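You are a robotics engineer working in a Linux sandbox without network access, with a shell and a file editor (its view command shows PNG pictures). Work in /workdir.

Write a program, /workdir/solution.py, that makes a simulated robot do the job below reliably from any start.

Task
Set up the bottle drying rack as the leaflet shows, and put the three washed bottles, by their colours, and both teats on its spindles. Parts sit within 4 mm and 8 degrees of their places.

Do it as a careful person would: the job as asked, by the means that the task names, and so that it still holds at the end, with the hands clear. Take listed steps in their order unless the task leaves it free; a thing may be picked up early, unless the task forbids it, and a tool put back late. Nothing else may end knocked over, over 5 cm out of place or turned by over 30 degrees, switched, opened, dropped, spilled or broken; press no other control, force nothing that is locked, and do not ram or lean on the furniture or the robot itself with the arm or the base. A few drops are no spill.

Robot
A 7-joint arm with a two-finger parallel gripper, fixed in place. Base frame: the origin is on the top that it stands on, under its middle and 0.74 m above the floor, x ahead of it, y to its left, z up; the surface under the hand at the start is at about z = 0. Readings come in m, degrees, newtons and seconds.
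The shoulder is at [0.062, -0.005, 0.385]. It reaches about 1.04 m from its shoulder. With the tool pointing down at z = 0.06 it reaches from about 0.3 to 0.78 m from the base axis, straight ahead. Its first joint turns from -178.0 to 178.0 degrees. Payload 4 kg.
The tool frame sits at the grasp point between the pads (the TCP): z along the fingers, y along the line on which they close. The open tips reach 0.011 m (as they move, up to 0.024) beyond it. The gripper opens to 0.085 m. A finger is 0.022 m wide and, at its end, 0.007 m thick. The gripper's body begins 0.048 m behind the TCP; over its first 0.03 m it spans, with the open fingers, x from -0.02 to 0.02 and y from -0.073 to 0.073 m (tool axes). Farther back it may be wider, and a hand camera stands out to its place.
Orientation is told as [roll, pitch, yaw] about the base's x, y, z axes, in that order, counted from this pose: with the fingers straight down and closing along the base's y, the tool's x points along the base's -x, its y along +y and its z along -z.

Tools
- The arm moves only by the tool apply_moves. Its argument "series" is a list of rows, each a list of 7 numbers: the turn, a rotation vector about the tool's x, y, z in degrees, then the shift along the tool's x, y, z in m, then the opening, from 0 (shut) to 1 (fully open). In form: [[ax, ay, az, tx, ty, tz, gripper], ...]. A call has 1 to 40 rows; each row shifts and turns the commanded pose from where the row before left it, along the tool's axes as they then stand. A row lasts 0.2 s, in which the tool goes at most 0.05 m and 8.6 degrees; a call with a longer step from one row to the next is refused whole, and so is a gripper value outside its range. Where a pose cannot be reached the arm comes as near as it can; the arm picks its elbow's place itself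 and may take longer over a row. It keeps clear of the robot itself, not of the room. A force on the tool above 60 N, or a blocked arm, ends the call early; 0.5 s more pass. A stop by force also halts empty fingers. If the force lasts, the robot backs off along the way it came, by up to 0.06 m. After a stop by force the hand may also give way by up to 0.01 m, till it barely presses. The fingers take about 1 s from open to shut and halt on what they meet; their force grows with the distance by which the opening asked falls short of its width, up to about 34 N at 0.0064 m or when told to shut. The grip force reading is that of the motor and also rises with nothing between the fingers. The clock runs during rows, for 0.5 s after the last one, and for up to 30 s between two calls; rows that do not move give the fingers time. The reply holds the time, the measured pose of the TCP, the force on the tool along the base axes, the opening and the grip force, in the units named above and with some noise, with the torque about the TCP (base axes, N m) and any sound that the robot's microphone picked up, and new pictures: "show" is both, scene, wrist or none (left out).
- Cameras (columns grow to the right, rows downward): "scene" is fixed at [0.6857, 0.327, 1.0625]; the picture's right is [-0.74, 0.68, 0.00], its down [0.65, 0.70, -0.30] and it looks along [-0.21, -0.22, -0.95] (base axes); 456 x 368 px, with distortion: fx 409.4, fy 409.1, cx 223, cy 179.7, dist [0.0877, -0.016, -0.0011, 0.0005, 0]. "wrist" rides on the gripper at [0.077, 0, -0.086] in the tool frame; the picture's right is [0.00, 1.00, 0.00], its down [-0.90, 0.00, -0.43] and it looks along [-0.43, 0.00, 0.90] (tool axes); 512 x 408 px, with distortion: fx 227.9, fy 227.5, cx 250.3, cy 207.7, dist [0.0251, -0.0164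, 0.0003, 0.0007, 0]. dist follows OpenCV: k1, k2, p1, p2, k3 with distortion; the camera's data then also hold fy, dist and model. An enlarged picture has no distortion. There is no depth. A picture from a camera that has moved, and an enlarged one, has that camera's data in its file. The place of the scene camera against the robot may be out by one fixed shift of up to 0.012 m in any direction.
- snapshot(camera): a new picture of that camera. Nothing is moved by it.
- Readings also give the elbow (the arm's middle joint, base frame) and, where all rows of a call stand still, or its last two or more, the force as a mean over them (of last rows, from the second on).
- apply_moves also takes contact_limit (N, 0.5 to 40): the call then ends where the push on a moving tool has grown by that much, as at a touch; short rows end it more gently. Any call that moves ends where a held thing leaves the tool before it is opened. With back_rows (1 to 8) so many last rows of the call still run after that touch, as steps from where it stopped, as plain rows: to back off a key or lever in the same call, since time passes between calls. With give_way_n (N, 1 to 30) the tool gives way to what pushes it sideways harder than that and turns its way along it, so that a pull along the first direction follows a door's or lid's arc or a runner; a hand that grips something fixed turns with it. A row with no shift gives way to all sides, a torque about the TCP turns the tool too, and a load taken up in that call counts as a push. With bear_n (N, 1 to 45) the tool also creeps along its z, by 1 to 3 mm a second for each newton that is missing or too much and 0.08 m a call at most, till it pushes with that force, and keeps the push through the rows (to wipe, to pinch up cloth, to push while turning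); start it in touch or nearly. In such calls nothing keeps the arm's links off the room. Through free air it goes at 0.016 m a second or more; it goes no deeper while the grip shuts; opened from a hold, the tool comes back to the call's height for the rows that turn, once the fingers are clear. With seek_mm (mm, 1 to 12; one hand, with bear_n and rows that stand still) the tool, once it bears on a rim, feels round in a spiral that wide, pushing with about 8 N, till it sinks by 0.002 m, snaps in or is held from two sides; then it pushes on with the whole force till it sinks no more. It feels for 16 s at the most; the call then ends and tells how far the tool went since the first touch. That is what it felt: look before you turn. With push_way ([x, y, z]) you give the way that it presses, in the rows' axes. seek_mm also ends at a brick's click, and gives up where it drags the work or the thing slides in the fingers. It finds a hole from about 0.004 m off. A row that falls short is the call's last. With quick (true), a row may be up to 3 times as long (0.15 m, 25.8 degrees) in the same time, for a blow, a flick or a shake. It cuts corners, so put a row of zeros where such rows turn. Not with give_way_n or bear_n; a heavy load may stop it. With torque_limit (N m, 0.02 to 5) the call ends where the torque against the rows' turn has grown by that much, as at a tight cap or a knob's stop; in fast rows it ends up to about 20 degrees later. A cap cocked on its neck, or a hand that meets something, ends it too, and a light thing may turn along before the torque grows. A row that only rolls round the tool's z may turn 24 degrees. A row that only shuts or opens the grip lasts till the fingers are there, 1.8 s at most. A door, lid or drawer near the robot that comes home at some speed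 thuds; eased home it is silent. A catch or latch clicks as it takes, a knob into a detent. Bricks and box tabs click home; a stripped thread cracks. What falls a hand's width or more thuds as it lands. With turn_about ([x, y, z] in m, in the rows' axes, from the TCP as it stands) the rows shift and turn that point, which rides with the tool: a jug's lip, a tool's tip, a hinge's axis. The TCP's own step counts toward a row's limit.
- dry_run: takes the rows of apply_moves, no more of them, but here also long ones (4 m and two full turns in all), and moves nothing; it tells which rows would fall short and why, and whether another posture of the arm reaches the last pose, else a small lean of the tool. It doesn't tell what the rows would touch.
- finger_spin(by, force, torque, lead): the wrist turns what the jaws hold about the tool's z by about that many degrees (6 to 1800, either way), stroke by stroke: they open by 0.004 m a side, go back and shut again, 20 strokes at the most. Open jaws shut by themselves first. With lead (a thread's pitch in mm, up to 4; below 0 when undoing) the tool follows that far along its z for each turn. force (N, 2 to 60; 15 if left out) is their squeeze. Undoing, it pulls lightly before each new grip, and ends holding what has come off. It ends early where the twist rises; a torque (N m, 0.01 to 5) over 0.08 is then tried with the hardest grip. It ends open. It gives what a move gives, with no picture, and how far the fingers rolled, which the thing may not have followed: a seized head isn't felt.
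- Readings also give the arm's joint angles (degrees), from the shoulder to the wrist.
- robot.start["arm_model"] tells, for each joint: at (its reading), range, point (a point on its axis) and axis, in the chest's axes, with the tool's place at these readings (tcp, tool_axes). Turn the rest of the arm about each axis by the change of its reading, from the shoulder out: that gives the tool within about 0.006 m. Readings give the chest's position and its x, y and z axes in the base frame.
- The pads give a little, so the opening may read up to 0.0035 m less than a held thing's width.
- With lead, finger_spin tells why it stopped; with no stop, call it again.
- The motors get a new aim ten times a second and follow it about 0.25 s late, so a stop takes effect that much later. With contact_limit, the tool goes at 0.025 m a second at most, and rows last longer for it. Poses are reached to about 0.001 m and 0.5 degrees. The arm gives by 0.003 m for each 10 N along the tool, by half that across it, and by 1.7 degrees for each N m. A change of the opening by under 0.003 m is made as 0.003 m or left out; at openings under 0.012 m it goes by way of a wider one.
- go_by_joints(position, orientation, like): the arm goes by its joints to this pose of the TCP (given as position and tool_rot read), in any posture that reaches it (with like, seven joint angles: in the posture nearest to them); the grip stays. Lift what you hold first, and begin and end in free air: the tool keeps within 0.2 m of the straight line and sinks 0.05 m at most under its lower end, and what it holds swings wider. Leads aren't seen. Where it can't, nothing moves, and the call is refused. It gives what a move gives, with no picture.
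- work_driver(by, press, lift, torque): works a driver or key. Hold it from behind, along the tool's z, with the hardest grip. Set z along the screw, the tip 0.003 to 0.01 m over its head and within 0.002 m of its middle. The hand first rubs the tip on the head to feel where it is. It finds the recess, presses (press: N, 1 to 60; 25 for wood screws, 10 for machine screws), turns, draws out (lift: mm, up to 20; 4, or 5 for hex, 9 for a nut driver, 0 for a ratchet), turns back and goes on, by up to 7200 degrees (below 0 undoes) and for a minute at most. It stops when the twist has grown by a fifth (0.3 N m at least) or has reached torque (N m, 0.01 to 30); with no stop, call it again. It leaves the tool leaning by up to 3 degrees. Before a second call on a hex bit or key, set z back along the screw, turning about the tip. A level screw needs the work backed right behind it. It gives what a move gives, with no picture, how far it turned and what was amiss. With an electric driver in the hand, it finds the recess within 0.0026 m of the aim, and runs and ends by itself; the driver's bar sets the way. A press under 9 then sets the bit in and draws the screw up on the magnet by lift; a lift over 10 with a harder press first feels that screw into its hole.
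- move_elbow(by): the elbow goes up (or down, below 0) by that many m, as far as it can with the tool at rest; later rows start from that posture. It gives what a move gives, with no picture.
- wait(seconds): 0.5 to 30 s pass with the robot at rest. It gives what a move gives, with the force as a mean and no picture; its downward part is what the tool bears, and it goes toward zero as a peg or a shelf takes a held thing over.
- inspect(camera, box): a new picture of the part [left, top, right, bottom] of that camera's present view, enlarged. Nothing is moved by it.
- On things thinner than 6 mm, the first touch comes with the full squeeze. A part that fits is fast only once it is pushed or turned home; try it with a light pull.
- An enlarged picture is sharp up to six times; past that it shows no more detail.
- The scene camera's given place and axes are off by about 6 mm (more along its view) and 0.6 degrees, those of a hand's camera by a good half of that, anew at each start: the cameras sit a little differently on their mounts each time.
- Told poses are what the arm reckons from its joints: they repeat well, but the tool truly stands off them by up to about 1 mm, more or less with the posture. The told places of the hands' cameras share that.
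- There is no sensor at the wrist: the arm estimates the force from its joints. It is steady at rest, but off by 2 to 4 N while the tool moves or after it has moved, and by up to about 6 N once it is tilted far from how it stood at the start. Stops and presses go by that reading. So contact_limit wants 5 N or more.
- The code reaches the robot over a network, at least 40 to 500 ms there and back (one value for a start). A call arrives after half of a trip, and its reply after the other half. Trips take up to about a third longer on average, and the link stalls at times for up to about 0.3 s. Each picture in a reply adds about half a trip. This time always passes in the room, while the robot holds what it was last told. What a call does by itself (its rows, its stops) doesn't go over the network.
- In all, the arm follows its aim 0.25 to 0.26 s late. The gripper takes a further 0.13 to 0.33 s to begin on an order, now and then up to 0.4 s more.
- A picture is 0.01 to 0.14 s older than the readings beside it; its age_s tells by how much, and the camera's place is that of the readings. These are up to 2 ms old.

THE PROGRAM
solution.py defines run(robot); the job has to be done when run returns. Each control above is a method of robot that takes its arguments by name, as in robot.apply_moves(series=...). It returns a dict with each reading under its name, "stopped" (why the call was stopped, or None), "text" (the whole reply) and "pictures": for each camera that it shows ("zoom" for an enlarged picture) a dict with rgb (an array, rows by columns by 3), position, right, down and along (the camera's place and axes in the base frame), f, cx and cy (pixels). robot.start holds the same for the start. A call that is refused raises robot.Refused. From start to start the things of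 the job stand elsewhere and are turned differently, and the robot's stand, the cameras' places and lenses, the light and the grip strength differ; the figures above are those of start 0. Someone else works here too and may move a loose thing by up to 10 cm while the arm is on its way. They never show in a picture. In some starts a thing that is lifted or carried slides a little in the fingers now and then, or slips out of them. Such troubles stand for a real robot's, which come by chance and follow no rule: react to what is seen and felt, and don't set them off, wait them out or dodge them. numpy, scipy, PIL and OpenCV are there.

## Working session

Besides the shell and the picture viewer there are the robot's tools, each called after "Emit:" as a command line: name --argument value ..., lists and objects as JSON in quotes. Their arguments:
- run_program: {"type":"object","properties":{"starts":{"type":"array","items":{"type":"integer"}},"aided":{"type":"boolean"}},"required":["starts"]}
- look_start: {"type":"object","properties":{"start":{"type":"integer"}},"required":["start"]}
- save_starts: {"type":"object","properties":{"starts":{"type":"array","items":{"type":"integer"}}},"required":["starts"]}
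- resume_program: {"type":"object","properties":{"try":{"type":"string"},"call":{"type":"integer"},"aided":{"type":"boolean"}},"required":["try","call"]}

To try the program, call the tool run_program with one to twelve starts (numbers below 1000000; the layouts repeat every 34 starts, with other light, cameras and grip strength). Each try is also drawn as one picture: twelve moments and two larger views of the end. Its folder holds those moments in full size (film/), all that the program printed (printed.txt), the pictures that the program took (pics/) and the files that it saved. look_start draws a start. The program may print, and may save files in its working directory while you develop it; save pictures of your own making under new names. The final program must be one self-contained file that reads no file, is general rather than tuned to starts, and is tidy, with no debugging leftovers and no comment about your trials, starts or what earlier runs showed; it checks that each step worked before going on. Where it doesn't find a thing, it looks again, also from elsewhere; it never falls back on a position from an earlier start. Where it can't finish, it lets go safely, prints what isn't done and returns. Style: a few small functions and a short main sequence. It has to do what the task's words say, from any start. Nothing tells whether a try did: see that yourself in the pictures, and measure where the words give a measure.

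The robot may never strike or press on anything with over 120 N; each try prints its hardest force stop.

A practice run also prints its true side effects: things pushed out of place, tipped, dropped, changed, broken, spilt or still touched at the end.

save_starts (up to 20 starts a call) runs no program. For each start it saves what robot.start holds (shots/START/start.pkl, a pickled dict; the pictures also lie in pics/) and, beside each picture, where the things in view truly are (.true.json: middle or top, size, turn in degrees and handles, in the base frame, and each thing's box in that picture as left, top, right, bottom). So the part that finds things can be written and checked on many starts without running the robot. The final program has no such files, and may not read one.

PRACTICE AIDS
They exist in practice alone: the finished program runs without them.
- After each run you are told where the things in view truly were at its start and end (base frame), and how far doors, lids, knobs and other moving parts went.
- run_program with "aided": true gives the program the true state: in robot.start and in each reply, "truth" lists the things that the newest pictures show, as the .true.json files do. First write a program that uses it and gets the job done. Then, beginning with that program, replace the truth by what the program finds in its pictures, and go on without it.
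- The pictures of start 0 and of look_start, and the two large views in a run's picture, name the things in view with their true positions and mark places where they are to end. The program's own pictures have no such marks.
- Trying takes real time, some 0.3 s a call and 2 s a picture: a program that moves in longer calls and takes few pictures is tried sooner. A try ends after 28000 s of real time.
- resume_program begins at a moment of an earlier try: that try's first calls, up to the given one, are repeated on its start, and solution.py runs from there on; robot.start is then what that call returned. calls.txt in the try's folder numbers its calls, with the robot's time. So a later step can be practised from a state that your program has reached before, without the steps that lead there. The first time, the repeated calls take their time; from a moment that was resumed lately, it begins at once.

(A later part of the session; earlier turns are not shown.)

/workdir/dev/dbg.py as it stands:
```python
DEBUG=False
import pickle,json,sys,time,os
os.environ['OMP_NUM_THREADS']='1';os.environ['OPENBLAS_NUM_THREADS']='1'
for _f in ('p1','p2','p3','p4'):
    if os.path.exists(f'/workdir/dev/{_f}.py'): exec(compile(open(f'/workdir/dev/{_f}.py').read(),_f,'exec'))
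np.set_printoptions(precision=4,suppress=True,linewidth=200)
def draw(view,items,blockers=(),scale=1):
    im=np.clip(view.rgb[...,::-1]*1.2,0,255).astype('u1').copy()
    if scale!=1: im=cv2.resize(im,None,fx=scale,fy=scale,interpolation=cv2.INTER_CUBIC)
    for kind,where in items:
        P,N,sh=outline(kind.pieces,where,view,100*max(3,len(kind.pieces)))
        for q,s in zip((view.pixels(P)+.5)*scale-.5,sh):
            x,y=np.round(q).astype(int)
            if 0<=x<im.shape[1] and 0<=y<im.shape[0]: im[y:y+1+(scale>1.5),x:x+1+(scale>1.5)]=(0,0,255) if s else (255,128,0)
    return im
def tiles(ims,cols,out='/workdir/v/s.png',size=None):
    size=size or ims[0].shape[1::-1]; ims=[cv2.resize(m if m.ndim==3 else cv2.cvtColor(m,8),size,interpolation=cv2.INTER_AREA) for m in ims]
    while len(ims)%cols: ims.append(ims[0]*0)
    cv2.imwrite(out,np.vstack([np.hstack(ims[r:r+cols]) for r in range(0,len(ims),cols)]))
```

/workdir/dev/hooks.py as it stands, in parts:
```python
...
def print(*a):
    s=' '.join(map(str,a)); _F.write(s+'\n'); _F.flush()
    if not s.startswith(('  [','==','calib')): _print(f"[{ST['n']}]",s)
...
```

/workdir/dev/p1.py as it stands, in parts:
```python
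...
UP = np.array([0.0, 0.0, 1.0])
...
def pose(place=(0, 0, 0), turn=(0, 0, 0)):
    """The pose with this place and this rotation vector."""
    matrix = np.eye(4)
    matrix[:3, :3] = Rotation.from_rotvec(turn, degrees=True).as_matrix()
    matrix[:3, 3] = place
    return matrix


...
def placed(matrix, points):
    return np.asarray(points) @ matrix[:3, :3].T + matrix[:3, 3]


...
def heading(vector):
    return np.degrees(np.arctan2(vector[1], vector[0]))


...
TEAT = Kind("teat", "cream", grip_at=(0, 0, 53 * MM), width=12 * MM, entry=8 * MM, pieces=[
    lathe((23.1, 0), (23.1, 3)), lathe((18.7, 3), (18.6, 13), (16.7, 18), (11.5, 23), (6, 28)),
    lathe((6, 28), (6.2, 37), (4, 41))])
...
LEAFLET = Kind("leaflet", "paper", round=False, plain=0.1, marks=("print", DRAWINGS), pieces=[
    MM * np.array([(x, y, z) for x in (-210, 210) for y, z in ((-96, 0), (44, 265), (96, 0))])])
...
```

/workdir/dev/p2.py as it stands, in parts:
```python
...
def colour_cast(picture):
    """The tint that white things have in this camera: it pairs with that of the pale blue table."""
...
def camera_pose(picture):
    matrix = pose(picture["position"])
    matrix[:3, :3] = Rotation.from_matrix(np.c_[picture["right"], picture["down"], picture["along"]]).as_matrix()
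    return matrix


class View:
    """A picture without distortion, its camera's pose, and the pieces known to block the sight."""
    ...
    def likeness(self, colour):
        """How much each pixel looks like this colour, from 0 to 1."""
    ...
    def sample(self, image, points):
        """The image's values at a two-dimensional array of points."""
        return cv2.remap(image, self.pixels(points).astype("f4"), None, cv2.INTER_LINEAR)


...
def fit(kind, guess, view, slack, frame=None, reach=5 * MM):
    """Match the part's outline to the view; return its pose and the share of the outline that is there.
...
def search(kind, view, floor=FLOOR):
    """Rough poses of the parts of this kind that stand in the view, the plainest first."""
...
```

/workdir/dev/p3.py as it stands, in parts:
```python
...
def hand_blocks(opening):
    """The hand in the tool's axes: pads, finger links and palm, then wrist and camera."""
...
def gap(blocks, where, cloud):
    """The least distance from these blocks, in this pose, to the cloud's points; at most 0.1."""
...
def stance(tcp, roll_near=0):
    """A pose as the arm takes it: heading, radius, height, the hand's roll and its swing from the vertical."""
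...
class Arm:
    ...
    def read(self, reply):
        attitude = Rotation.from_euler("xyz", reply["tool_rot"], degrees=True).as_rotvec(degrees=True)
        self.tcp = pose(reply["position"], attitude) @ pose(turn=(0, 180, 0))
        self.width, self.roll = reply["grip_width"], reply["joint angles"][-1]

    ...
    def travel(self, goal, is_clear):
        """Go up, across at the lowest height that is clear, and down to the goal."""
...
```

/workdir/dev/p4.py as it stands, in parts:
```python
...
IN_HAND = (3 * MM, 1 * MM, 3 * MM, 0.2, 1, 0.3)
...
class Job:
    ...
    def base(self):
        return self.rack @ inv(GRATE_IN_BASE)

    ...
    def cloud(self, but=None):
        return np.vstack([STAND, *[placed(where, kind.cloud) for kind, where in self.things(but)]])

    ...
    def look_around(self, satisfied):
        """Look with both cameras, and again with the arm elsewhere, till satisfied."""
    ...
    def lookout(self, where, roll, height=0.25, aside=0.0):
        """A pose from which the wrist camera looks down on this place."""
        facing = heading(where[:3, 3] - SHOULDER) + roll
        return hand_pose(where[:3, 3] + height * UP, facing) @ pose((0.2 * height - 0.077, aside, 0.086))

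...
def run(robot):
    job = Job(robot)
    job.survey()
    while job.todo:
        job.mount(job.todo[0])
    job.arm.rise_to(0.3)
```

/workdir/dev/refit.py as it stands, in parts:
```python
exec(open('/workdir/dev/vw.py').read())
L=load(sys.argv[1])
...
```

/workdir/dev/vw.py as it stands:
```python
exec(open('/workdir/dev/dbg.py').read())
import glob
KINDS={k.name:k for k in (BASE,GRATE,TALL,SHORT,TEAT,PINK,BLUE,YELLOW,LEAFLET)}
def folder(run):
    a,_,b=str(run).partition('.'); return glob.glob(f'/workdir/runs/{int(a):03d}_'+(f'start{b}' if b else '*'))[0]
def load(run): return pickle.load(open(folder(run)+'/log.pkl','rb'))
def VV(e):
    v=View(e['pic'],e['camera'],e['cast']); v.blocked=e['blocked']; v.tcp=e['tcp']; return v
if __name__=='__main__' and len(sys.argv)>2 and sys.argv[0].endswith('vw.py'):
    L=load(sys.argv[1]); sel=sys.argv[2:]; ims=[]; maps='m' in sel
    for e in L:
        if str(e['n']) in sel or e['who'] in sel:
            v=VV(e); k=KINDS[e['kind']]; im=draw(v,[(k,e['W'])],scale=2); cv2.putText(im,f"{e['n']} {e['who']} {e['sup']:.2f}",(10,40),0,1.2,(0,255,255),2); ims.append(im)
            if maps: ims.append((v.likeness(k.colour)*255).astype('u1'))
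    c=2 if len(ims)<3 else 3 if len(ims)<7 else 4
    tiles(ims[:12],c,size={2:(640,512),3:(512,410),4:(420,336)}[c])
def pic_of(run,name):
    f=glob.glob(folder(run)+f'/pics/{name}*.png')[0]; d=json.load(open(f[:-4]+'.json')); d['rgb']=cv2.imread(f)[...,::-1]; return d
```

View /workdir/runs/018_start24/film.png

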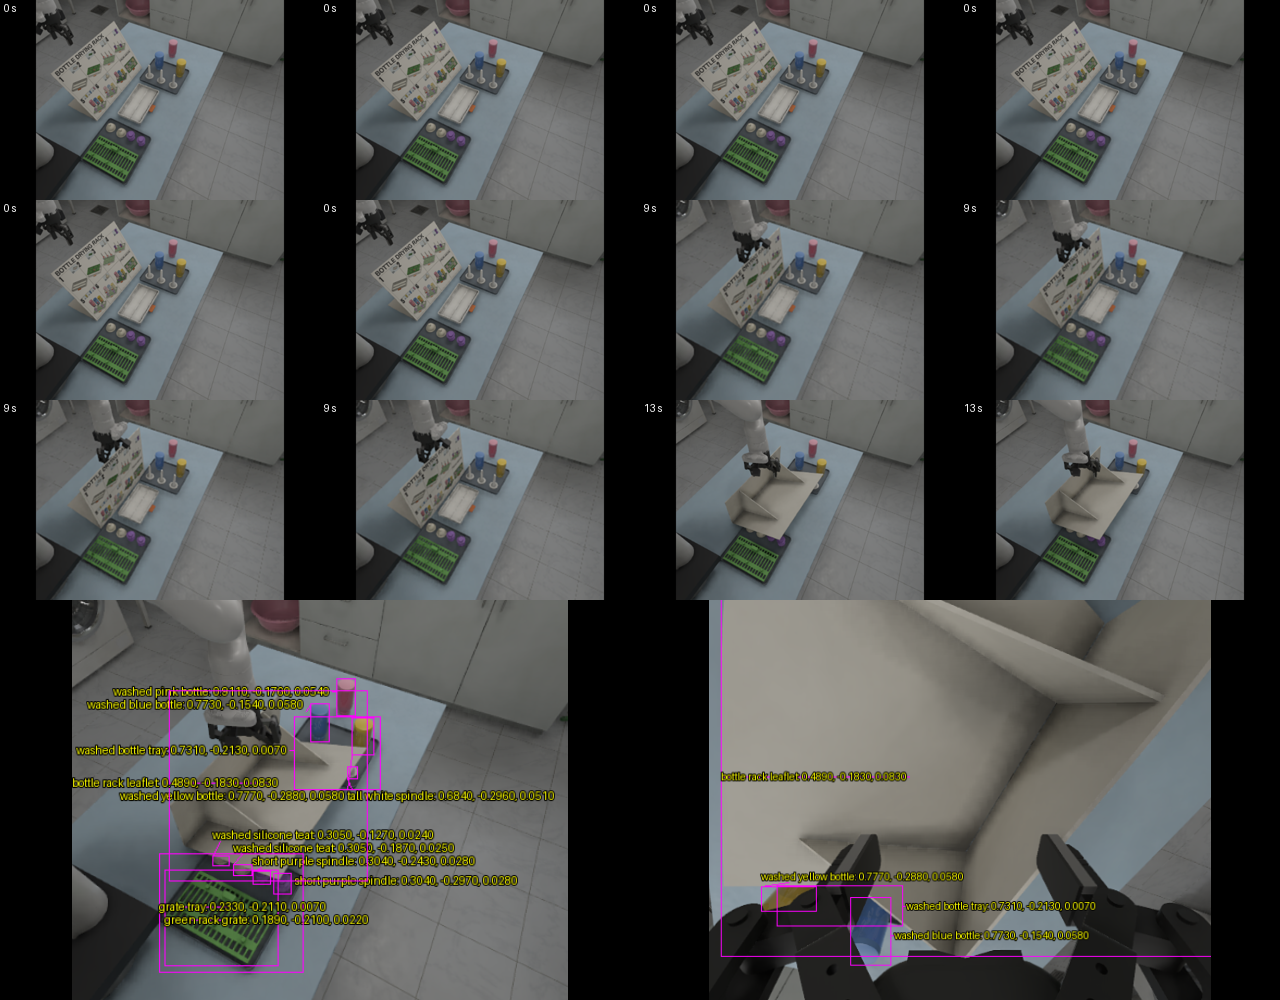

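```bash
cd /workdir; cat runs/018_start24/dev.txt | head -5; cat runs/018_start24/calls.txt; sed -n 6,16p runs/018_start31/dev.txt | cut -c1-150; cat > dev/vm.py <<'E'
# vm.py run.start:n ...   [m]
exec(open('/workdir/dev/vw.py').read().replace("sys.argv[0].endswith('vw.py')","False"))
ims=[]; maps='m' in sys.argv
for a in sys.argv[1:]:
    if ':' not in a: continue
    r,ns=a.split(':'); L=load(r)
    for n in ns.split(','):
        for e in [e for e in L if str(e['n'])==n][:1]:
            v=VV(e); k=KINDS[e['kind']]; im=draw(v,[(k,e['W'])],scale=2); cv2.putText(im,f"{r}:{e['n']} {e['who']} {e['sup']:.2f}",(10,40),0,1.2,(0,255,255),2); ims.append(im)
            if maps: ims.append((v.likeness(k.colour)*255).astype('u1'))
c=2 if len(ims)<3 else 3 if len(ims) in(3,5,6) and not maps else 4
tiles(ims[:12],c,size={2:(560,448),3:(460,368),4:(380,304)}[c])
E
python3 dev/vm.py 18.0:236 18.3:239 18.13:210 18.17:219 m
```

```text
  [5] calibrate     drip base     sup 0.02 moved [-31.9 -12.5   2.7] err [-42.8 -13.8   2.2] lean 0.3/0 yaw -0.2
()
    ~~~~~~~~~~^^
  File "solution.py", line 947, in survey
    if 'RESUME' not in globals(): return _survey(self)
1 0.1 s snapshot
2 9.3 s apply_moves
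3 12.9 s apply_moves
4 13.0 s snapshot
5 13.2 s inspect
== grate t=24.4 call 13
Setback: no grate was found within reach
  [24] measure_loose grate         sup 1.00 moved [ 0.3 -1.6  1.3] err [-0.5  0.2 -0.7] lean 0.0/0 yaw -0.1
  [25] grip 27.9 0.1
  [27] measure_loose grate         sup 1.00 moved [-0.3  0.   0.1] err [-0.8  0.2 -0.5] lean 0.0/0 yaw -0.1
  [29] lower left -0.6 F [-2.6, 0.7, 0.7] stop False stance [-22.1 689.5  40.8  66.9  -0.2 -10.2] j7 51.4
  [30] grip 14.1 44.0
  [32] measure_rack  drip base     sup 1.00 moved [-3.8 -5.4 -0. ] err [-0.5  0.6 -0.5] lean 0.0/0 yaw -0.2
  [33] measure_held  grate         sup 0.99 moved [ 1.1 -0.9 -0.3] err [-0.9 -0.1 -0.8] lean 0.4/1 yaw -0.5
  [36] settle 3 miss(tool) [ 0.3 -0.  -0.4]
  [37] lower left 2.2 F [-1.7, -2.1, 5.6] stop False stance [ -8.8 452.5  49.8 -31.3   0.2 -10.5] j7 -82.9
```

View /workdir/v/s.png

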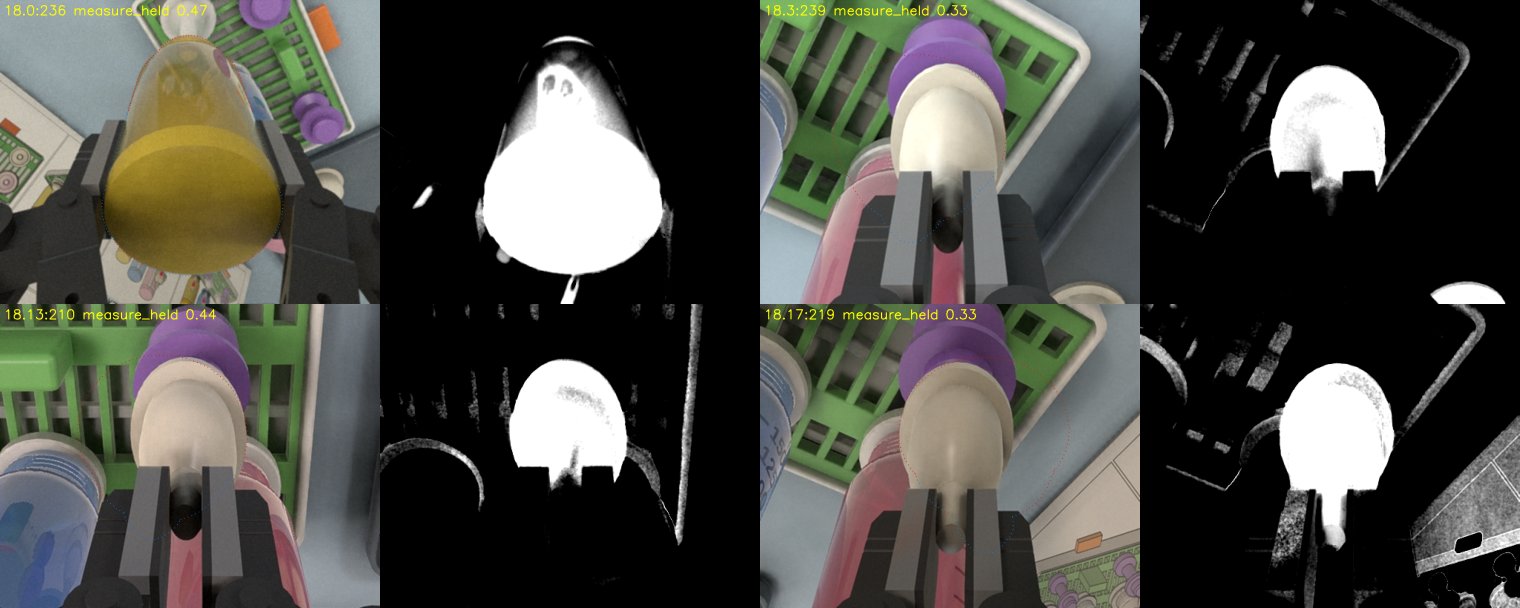

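```bash
cd /workdir; grep -h -A1 -B3 "measure_held  teat" runs/018_start{3,13,17,31}/dev.txt | grep grip; cat dev/t6.py; cat > dev/t10.py <<'E'
exec(open('/workdir/dev/vw.py').read().replace("sys.argv[0].endswith('vw.py')","False"))
p=pic_of('18.24','001'); v=View(p,camera_pose(p),colour_cast(p))
R=search(LEAFLET,v); print([(w[:3,3],heading(w[:3,0])) for w in R])
tiles([draw(v,[(LEAFLET,w) for w in R[:1]],scale=2),(v.likeness('paper')*255).astype('u1'),(v.likeness('print')*255).astype('u1')],3,size=(456,368))
E
ls runs/018_start24/pics; python3 dev/t10.py
```

```text
  [236] grip 8.0 39.1
  [207] grip 8.3 30.1
  [216] grip 8.4 31.6
  [221] grip 8.0 43.7
exec(open('/workdir/dev/dbg.py').read())
def shot(s,cam):
    st=pickle.load(open(f'shots/{s}/start.pkl','rb')); T=sum((json.load(open(f'shots/{s}/pics/000_{c}.true.json'))['things'] for c in('scene','wrist')),[])
    return st['pictures'][cam],list({(t['name'],*t['centre']):t for t in T}.values())
KEY={BASE:'drip base',GRATE:'rack grate',TALL:'tall',SHORT:'short',TEAT:'teat',PINK:'pink',BLUE:'blue',YELLOW:'yellow',LEAFLET:'leaflet'}
cam=sys.argv[1]; tm={k:0 for k in KEY}; ims=[]; miss={k:[] for k in KEY}; false={k:[] for k in KEY}; err={k:[] for k in KEY}
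for s in range(34):
    pic,T=shot(s,cam); cast=colour_cast(pic); v=View(pic,camera_pose(pic),cast); items=[]
    for k in KEY:
        t0=time.time(); F=search(k,v); tm[k]+=time.time()-t0
        P=np.array([t['centre'][:2] for t in T if KEY[k] in t['name']]).reshape(-1,2); hit=0
        for W in F:
            d=norm(P-W[:2,3],axis=1).min() if len(P) else 9
            if d<.04: hit+=1; err[k].append(d)
            elif len(P) or k is not LEAFLET: false[k].append(s)
            else: hit+=1
        if hit<(3 if k is TALL else 2 if k in(SHORT,TEAT) else 1): miss[k].append(s)
        items+=[(k,W) for W in F if k in (LEAFLET,BASE)]
    ims.append(draw(v,items))
for k in KEY: print(k.name,'%.2fs'%(tm[k]/34),'miss',miss[k],'false',false[k],'err %.3f'%max(err[k]))
tiles([ims[i] for i in (miss[LEAFLET]+false[LEAFLET]+list(range(20,34)))[:15]],5,size=(380,307))
000_scene.json
000_scene.png
000_wrist.json
000_wrist.png
001_scene.json
001_scene.png
005_wrist.json
005_wrist.png
006_zoom.json
006_zoom.png
[(array([0.5103, 0.0437, 0.002 ]), np.float64(0.0))]
```

View /workdir/v/s.png

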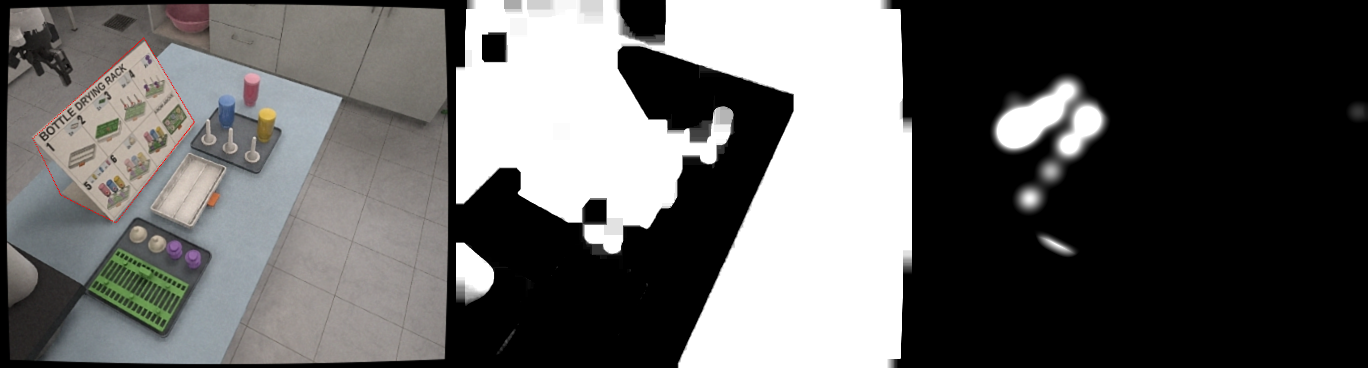

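```bash
cd /workdir; cat > dev/t10.py <<'E'
exec(open('/workdir/dev/vw.py').read().replace("sys.argv[0].endswith('vw.py')","False"))
st=pickle.load(open('shots/24/start.pkl','rb')); print(st['position'],st['tool_rot'],st['joint angles'],st['elbow'])
class R:
    start=st
    def snapshot(s,camera): return dict(pictures=dict(scene=pic_of('18.24','001')))
j=Job(R()); j.look_around(lambda:True); 
def move(path):
    cl=placed(j.leaflet,LEAFLET.cloud)
    for i,p in enumerate(path):
        if i%3==0: print(i,p[:3,3],stance(p)[3:].round(),'%.3f'%gap(hand_blocks(.085),p,cl))
j.arm.move=move
j.travel(j.lookout(j.base(),-135,.31,.05)); print(LEAFLET.cloud[:,2].max(),(LEAFLET.cloud[:,2]>.25).sum())
p=pic_of('18.24','005'); print(p['position'],p['right'])
E
python3 dev/t10.py; python3 -c "
import json
for t in json.load(open('/workdir/shots/24/pics/000_scene.true.json'))['things']:
    if 'leaf' in t['name']: print(t)"; ls runs/018_start24/film
```

```text
[0.4973, 0.2181, 0.2602] [0.0, 0.0, -0.1] [8.8, 35.7, -28.2, 89.8, 18.7, 59.3, 137.7] [0.301, 0.031, 0.7281]
0 [0.4973 0.2181 0.2627] [153.  -0.   0.] 0.070
3 [0.4981 0.2155 0.2702] [151.  -0.   0.] 0.070
6 [0.5043 0.1947 0.2702] [134.  -0.   0.] 0.052
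9 [0.51   0.1711 0.2702] [115.  -0.   0.] 0.038
12 [0.5145 0.1475 0.2702] [96. -0.  0.] 0.031
15 [0.5178 0.1238 0.2702] [77. -0.  0.] 0.029
18 [0.5199 0.1002 0.2702] [57. -0.  0.] 0.021
21 [0.5207 0.0767 0.2702] [38. -0.  0.] 0.023
24 [0.5204 0.0533 0.2702] [19. -0.  0.] 0.023
27 [0.5188 0.0302 0.2702] [-0. -0.  0.] 0.021
30 [0.5162 0.0073 0.2702] [-19.  -0.   0.] 0.023
33 [ 0.5124 -0.0152  0.2702] [-39.  -0.   0.] 0.044
36 [ 0.5075 -0.0373  0.2702] [-58.  -0.   0.] 0.075
39 [ 0.5015 -0.059   0.2702] [-77.  -0.   0.] 0.100
42 [ 0.4945 -0.0801  0.2702] [-96.  -0.   0.] 0.100
45 [ 0.4865 -0.1008  0.2702] [-115.   -0.    0.] 0.100
48 [ 0.4775 -0.1208  0.2702] [-135.   -0.    0.] 0.100
51 [ 0.4743 -0.1273  0.2625] [-141.   -0.   -0.] 0.100
54 [ 0.4743 -0.1273  0.224 ] [-141.   -0.   -0.] 0.100
0.23414663929863624 0
[0.4037, -0.1545, 0.3103] [-0.3717, 0.9284, -0.0002]
{'name': 'bottle rack leaflet', 'centre': [0.519, 0.044, 0.133], 'size': [0.42, 0.193, 0.265], 'yaw': -2.0, 'tilt': 0, 'foot_top_z': [0.0, 0.265], 'box': [25, 35, 195, 223]}
00_0s.png
01_0s.png
02_0s.png
03_0s.png
04_0s.png
05_0s.png
06_9s.png
07_9s.png
08_9s.png
09_9s.png
10_13s.png
11_13s.png
```

```bash
cd /workdir; python3 - <<'E'
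import pickle,re,glob,numpy as np
for s in (0,24,31):
    st=pickle.load(open(f'shots/{s}/start.pkl','rb')); m=st['arm_model']
    print([j['range'] for j in (m['joints'] if isinstance(m,dict) else m)]); print([l for l in st['text'].split('\n') if 'allow' in l], st['joint angles'])
D=[]
for f in glob.glob('runs/018*/dev.txt'):
    for l in open(f):
        m=re.search(r'stance \[(.*)\] j7 (\S+)',l)
        if m: v=list(map(float,m[1].split())); D.append((v[1],v[3],float(m[2]),float(m[2])-v[3]))
D=np.array(D); print(len(D), np.percentile(D[:,3],[0,5,25,50,75,95,100]).round()); print(D[np.argsort(-abs(D[:,3]))[:8]])
E
cat dev/t9.py | head -40
```

```text
exec(open('/workdir/dev/dbg.py').read())
ims=[]
for s in (2,4,7,10,14,16,24,30,27,33):
    st=pickle.load(open(f'shots/{s}/start.pkl','rb')); pic=st['pictures']['scene']; v=View(pic,camera_pose(pic),colour_cast(pic))
    im=draw(v,[(TALL,W) for W in search(TALL,v)]+[(TEAT,W) for W in search(TEAT,v)]+[(LEAFLET,W) for W in search(LEAFLET,v)])
    m=cv2.cvtColor((v.likeness('white')*255).astype('u1'),8)
    for p in patches(LEAFLET,v,.09)[:12]: cv2.circle(m,tuple(int(x) for x in v.pixels(p)),5,(0,0,255),-1)
    ims+=[im,m]
tiles(ims,6,size=(320,258))Traceback (most recent call last):
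  File "<stdin>", line 4, in <module>
KeyError: 'joints'
```

```bash
cd /workdir; python3 - <<'E'
import pickle,re,glob,numpy as np
for s in (0,24,31):
    st=pickle.load(open(f'shots/{s}/start.pkl','rb')); m=st['arm_model']
    print(re.findall(r"'range': \[[^\]]*\]",str(m))); print([l for l in st['text'].split('\n') if 'allow' in l], st['joint angles'])
D=[]
for f in glob.glob('runs/018*/dev.txt'):
    for l in open(f):
        m=re.search(r'stance \[(.*)\] j7 (\S+)',l)
        if m: v=list(map(float,m[1].split())); D.append((v[1],v[3],float(m[2]),float(m[2])-v[3]))
D=np.array(D); print(len(D), np.percentile(D[:,3],[0,5,25,50,75,95,100]).round()); print(D[np.argsort(-abs(D[:,3]))[:8]])
E
```

```text
["'range': [[-175.0, 175.0]"]
[] [20.8, 34.7, 51.5, 87.9, -28.1, 71.1, -145.0]
["'range': [[-175.0, 175.0]"]
[] [8.8, 35.7, -28.2, 89.8, 18.7, 59.3, 137.7]
["'range': [[-175.0, 175.0]"]
[] [-41.1, 24.1, 4.9, 89.2, -2.1, 66.7, -133.6]
101 [-68. -55. -19.  -4.  17.  39.  44.]
[[ 3.507e+02  1.235e+02  5.510e+01 -6.840e+01]
 [ 3.563e+02  1.221e+02  5.370e+01 -6.840e+01]
 [ 3.228e+02  4.200e+00 -6.280e+01 -6.700e+01]
 [ 3.050e+02 -6.400e+00 -6.600e+01 -5.960e+01]
 [ 3.549e+02  4.650e+01 -9.900e+00 -5.640e+01]
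 [ 3.971e+02  5.480e+01  2.000e-01 -5.460e+01]
 [ 3.729e+02  2.300e+00 -5.060e+01 -5.290e+01]
 [ 4.525e+02 -3.130e+01 -8.290e+01 -5.160e+01]]
```

```bash
cd /workdir; python3 - <<'E'
import pickle
st=pickle.load(open('shots/0/start.pkl','rb')); print(str(st['arm_model'])[:1800]); print(st['text'][-700:])
E
cat kin0.py | head -40
```

```text
{'at': [20.79, 34.7, 51.49, 87.92, -28.09, 71.08, -144.99], 'range': [[-175.0, 175.0], [-126.0, 126.0], [-175.0, 175.0], [2.0, 145.0], [-175.0, 175.0], [-117.0, 117.0], [-175.0, 175.0]], 'point': [[0.06, 0.0, -0.1283], [0.0619, -0.005, 0.0], [0.1761, 0.0315, 0.173], [0.2905, 0.0792, 0.3431], [0.4545, -0.0286, 0.2727], [0.5368, -0.0859, 0.2383], [0.5368, -0.0857, 0.0709]], 'axis': [[0.0, 0.0, 1.0], [-0.355, 0.9349, 0.0], [-0.5322, -0.2021, -0.8221], [0.3804, 0.8105, -0.4454], [-0.7752, 0.5421, 0.3244], [0.573, 0.8195, -0.0001], [0.0002, 0.0, 1.0]], 'slides': [False, False, False, False, False, False, False], 'tcp': [0.5368, -0.0857, -0.0712], 'tool_axes': [[-1.0, -0.0008, 0.0002], [-0.0008, 1.0, 0.0], [-0.0002, 0.0, -1.0]]}
time: 0.0
position: [0.5366, -0.0857, 0.3135]
tool_rot: [0.0, 0.0, 0.0]
contact_force: [0.0, 0.0, 0.0]
ft_torque: [0.0, 0.0, 0.0]
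grip_width: 0.0852
gripper_force: 0.2
joint angles: [20.8, 34.7, 51.5, 87.9, -28.1, 71.1, -145.0]
elbow: [0.2909, 0.0791, 0.7281]
chest position: [-0.0001, -0.0, 0.3847]
chest axes: [[1.0, 0.0, 0.0], [0.0, 1.0, 0.0], [0.0, 0.0, 1.0]]
import pickle,numpy as np
from scipy.spatial.transform import Rotation as Ro
np.set_printoptions(precision=4,suppress=True,linewidth=200)
for i in (0,4,10):
    m=pickle.load(open(f'shots/{i}/start.pkl','rb'))['arm_model']
    P=np.array(m['point']);A=np.array(m['axis']);t=np.array(m['tcp']);T=np.array(m['tool_axes'])
    for j in range(7):
        R=Ro.from_rotvec(-np.radians(m['at'][j])*A[j]/np.linalg.norm(A[j])).as_matrix()
        P[j+1:]=(P[j+1:]-P[j])@R.T+P[j];A[j+1:]=A[j+1:]@R.T;t=R@(t-P[j])+P[j];T=T@R.T
    print(np.c_[P,A]);print(t,T)
```

```bash
cd /workdir; cat > dev/t10.py <<'E'
exec(open('/workdir/dev/vw.py').read().replace("sys.argv[0].endswith('vw.py')","False"))
np.set_printoptions(precision=1)
for r,n in (('18.3',239),('18.13',210),('18.17',219),('18.31',224)):
    e=[e for e in load(r) if e['n']==n][0]; v=VV(e); hold=inv(v.tcp)@e['guess']
    T=min([t for t in e['truth'] if 'teat' in t['name']],key=lambda t:norm(placed(e['guess'],TEAT.middle)-t['centre']))
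    print(r,T['size'],end=' ')
    for s in (.7,.74,.78,.82,.86):
        S=np.diag([1,s,1,1]); W,sup=fit(TEAT,v.tcp@S@hold,v,IN_HAND,v.tcp); W,sup=fit(TEAT,W,v,IN_HAND,v.tcp,reach=.002)
        print(s,'%.2f'%sup,(placed(W,TEAT.middle)-T['centre'])@v.tcp[:3,:3]*1e3,end=' ')
    print()
E
python3 dev/t10.py
```

```text
18.3 [0.046, 0.046, 0.041] 0.7 0.98 [ 0.2 -0.5  6.5] 0.74 0.96 [-3.2 -0.6 15.6] 0.78 0.91 [-6.7 -0.8 24.3] 0.82 0.49 [1.8 2.6 4. ] 0.86 0.46 [2.5 3.6 3.6] 
18.13 [0.046, 0.046, 0.041] 0.7 0.95 [-1.4 -0.9  2.1] 0.74 0.86 [-4.8 -1.1 10.7] 0.78 0.82 [-8.4 -1.3 17.8] 0.82 0.61 [-3.9 -2.8  6.5] 0.86 0.36 [-1.5 -1.5 -0.6] 
18.17 [0.046, 0.046, 0.041] 0.7 0.84 [-2.5  1.2  5. ] 0.74 0.88 [-4.7  0.9 11.7] 0.78 0.76 [-5.5  0.3 14. ] 0.82 0.46 [ 0.5 -1.9 -0.1] 0.86 0.46 [ 0.7 -2.7 -0.1] 
18.31 [0.046, 0.046, 0.041] 0.7 0.91 [-2.9 -1.3  8.8] 0.74 0.71 [-6.2 -1.3 16. ] 0.78 0.54 [-0.9 -3.2  1.9] 0.82 0.48 [-0.7 -4.1  1.5] 0.86 0.21 [ 0.7 -0.1 -4.4] 
```

```bash
cd /workdir; for s in 0 3; do grep calib\  runs/018_start$s/dev.txt; done; sed -n '/\[4[89]\]/,/\[6[2]\]/p' runs/018_start0/dev.txt | cut -c1-130 | head -14; echo; sed -n '/\[101\]/,/\[124\]/p' runs/018_start0/dev.txt | cut -c1-130; echo;  sed -n '/\[165\]/,/\[182\]/p' runs/018_start3/dev.txt | cut -c1-130; grep -h "settle" runs/018*/dev.txt | awk '{print $3}' | sort | uniq -c
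```

```text
calib [-2.32, 0.46, -3.17, 0.17, -0.05, 0.0, -0.47, 4.3, -0.63] std 0.24
calib [2.62, 1.22, 7.29, 0.15, -0.13, 0.41, 2.56, -4.2, 0.09] std 0.26


  [165] grip 50.3 37.2
  [167] measure_rack  grate         sup 0.86 moved [ 0.4 -1.3  0.4] err [ 1.6 -2.7 -0.6] lean 0.0/0 yaw 0.5
  [168] measure_held  pink bottle   sup 1.00 moved [-1.8  2.4 -0.1] err [ 0.4 -1.8 -1.3] lean 0.5/0
  [169] settle 1 miss(tool) [-0.  -0.2  0.3]
  [170] lower left 7.0 F [2.6, 1.9, 3.5] stop True stance [-45.4 454.  129.7  -1.9   0.3 -34.9] j7 25.0
  [172] measure_rack  grate         sup 0.85 moved [ 0.3 -0.1  0.4] err [ 0.8 -2.8 -0.2] lean 0.0/0 yaw -0.5
  [173] measure_held  pink bottle   sup 1.00 moved [-0.3  0.4  0.2] err [ 1.4 -2.6 -1.5] lean 0.3/1
  [178] settle 5 miss(tool) [-0.5 -0.1  0.1]
  [179] lower left 1.3 F [0.5, 2.1, 10.0] stop False stance [-45.4 451.9 124.2  -2.2  -0.  -36. ] j7 23.5
  [180] grip 66.5 0.0
  [182] measure_rack  grate         sup 0.84 moved [-0.2 -0.   0.1] err [ 0.6 -2.8 -0.1] lean 0.0/0 yaw -0.6
      8 1
      3 2
      4 3
      4 4
     33 5
```

```bash
cd /workdir; grep -n "" runs/018_start0/dev.txt | sed -n '20,28p;48,66p' | cut -c1-135; grep -h "settle" runs/018*/dev.txt | awk '{$1="";$2="";$4="";print}' | tr '\n' ';' | cut -c1-1500
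```

```text
20:  [38] measure_loose tall spindle  sup 0.93 moved [-0.  -0.5  1.8] err [ 0.8  0.3 -0.2] lean 0.1/0
21:  [41] measure_loose tall spindle  sup 0.96 moved [0.3 0.1 0. ] err [ 1.2  0.4 -0.2] lean 0.2/0
22:  [43] lower left 1.0 F [2.4, -2.9, -2.4] stop False stance [ 22.2 279.6  88.8 -52.4   0.3   0.2] j7 -35.6
23:  [44] grip 12.0 34.1
24:  [46] measure_rack  grate         sup 0.92 moved [ 0.8  0.3 -0.1] err [ 1.8  0.7 -0.6] lean 0.1/0 yaw -0.2
25:  [47] measure_held  tall spindle  sup 0.76 moved [-1.4  0.3  0.5] err [ 1.6  0.  -0.6] lean 0.8/0
26:  [51] settle 4 miss(tool) [ 0.2  0.3 -0.9]
27:  [52] lower left 15.6 F [-0.9, -1.7, 0.0] stop True stance [-11.9 477.1 117.6  -4.5   0.2  -0.6] j7 0.6
28:  [54] measure_rack  grate         sup 0.95 moved [-0.1 -0.4 -0.1] err [ 1.8  0.4 -0.7] lean 0.1/0 yaw -0.2
48:== tall spindle t=120.0 call 87
49:  [90] measure_loose tall spindle  sup 0.98 moved [ 0.3 -0.9  1.4] err [ 0.6  0.2 -0.6] lean 0.1/0
50:  [91] grip 26.4 0.0
51:  [93] measure_loose tall spindle  sup 1.00 moved [-0.1 -0.1 -0.2] err [ 0.6  0.2 -0.8] lean 0.2/0
52:  [95] lower left 0.6 F [0.6, 0.1, -0.6] stop False stance [ 26.8 352.4  87.8   3.5  -0.   -0.2] j7 -6.3
53:  [96] grip 11.6 34.2
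54:  [98] measure_rack  grate         sup 0.96 moved [-0.2  0.  -0.2] err [ 0.7  0.6 -0.8] lean 0.1/0 yaw 0.2
55:  [99] measure_held  tall spindle  sup 0.60 moved [-2.1 -1.5  2.8] err [ 0.1 -0.2  2.1] lean 0.2/0
56:  [104] settle 5 miss(tool) [ 0.6 -0.5  0.3]
57:  [105] lower left 18.1 F [-0.3, -0.2, 1.3] stop True stance [  1.7 366.5 116.9  27.3  -0.1  -0.5] j7 14.8
58:  [107] measure_rack  grate         sup 0.96 moved [-0.  0.  0.] err [ 0.7  0.7 -0.7] lean 0.1/0 yaw 0.2
59:  [108] measure_held  tall spindle  sup 0.59 moved [-0.1  0.1  0.9] err [-0.  -0.2  2.7] lean 0.5/0
60:  [113] settle 5 miss(tool) [-0.9  0.4  0.1]
61:  [114] lower left 7.2 F [0.7, -0.9, 1.7] stop True stance [  1.4 365.4 105.2  27.7   0.1   0.4] j7 14.7
62:  [116] measure_rack  grate         sup 0.96 moved [ 0.3  0.3 -0.1] err [ 1.   1.  -0.9] lean 0.1/0 yaw -0.0
63:  [117] measure_held  tall spindle  sup 0.78 moved [ 0.7  0.4 -2.7] err [0.  0.6 0.1] lean 0.3/1
64:  [122] settle 5 miss(tool) [-0.2 -0.3  0.5]
65:  [123] lower left 4.4 F [-1.1, -1.2, -2.3] stop True stance [  1.5 365.2 104.9  27.6  -0.   -0.4] j7 14.6
66:  [124] grip 26.4 0.0
  5  [-0.6 0.4 -0.7];  4  [ 0.2 0.3 -0.9];  5  [-0.6 -0.1 0.1];  5  [-0.8 0.2 -0.9];  5  [ 0.6 -0.5 0.3];  5  [-0.9 0.4 0.1];  5  [-0.2 -0.3 0.5];  5  [-0.1 0.8 -0.3];  5  [-1.4 0.1 -0.1];  5  [-0.4 -0.8 1.5];  5  [0.1 0.3 0.1];  5  [ 1.1 0.5 -0.9];  5  [-0.2 0.5 0. ];  5  [-0.1 -0.5 0.2];  5  [ 0.6 -0.3 0.5];  3  [0.2 0.3 0.3];  1  [-0.1 -0.2 0.5];  5  [ 0.1 -0.7 0.8];  2  [-0.1 -0.1 -0.4];  5  [-0.3 0.5 -0.3];  1  [-0. -0.2 -0.3];  4  [ 0.2 -0. 0.3];  5  [0.1 0.3 0.4];  5  [-1.1 0.7 1.3];  5  [ 0. -0.7 0.5];  3  [-0.1 0.2 0.3];  5  [0.1 0.8 0.4];  1  [-0.2 -0.2 0.5];  4  [-0.2 0.2 0.4];  5  [-0.4 0.3 -0. ];  5  [ 0.4 -0.1 -0.3];  1  [-0. -0. 0.4];  5  [-0.6 0.2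 -0.6];  5  [ 0. -0.3 -0.4];  1  [-0.3 0. 1. ];  3  [-0.2 -0.2 0.5];  2  [ 0. -0.1 -0. ];  5  [-0.9 0.4 0.1];  2  [-0.2 -0.2 1.7];  1  [-0. -0.2 0.3];  5  [-0.5 -0.1 0.1];  5  [ 0.5 -0.1 0.4];  5  [ 0.2 -0. 1.3];  3  [ 0.3 -0. -0.4];  5  [0.2 0. 0.8];  5  [ 0.2 -0.7 -0. ];  1  [ 0. -0.1 0.9];  5  [-0.5 0. 0.7];  1  [0. 0.2 0.3];  5  [-0. 0.5 0.2];  4  [-0. 0.1 -0.7];  5  [-0.5 -0.5 0.7];
```

Emit:
save_starts --starts '[40,41,58,77,92,500]'

```text
shots/40: start.pkl, pics/000_scene.true.json, pics/000_wrist.true.json
shots/41: start.pkl, pics/000_scene.true.json, pics/000_wrist.true.json
shots/58: start.pkl, pics/000_scene.true.json, pics/000_wrist.true.json
shots/77: start.pkl, pics/000_scene.true.json, pics/000_wrist.true.json
shots/92: start.pkl, pics/000_scene.true.json, pics/000_wrist.true.json
shots/500: start.pkl, pics/000_scene.true.json, pics/000_wrist.true.json
```

```bash
cd /workdir; cat > dev/t11.py <<'E'
exec(open('/workdir/dev/dbg.py').read())
ims=[]
for s in list(range(34))+[40,41,58,77,92,500]:
    st=pickle.load(open(f'shots/{s}/start.pkl','rb')); best=None
    for c in('scene','wrist'):
        T=[t for t in json.load(open(f'shots/{s}/pics/000_{c}.true.json'))['things'] if 'leaflet' in t['name']]
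        if T and best is None: best=T[0]
    if best is None: continue
    W=pose((*best['centre'][:2],0),best['yaw']*UP); pic=st['pictures']['scene']; v=View(pic,camera_pose(pic),(0,0))
    x,z=np.meshgrid(np.linspace(-.215,.215,300),np.linspace(.125,-.005,100)); P=placed(W,np.dstack([x,.53*z-.096,z]))
    im=np.clip(v.sample(v.rgb,P)[...,::-1]*1.35,0,255).astype('u1').copy(); cv2.putText(im,str(s),(2,12),0,.45,(0,0,255),1); ims.append(im)
tiles(ims,5)
E
python3 dev/t11.py
```

```text
(no output)
```

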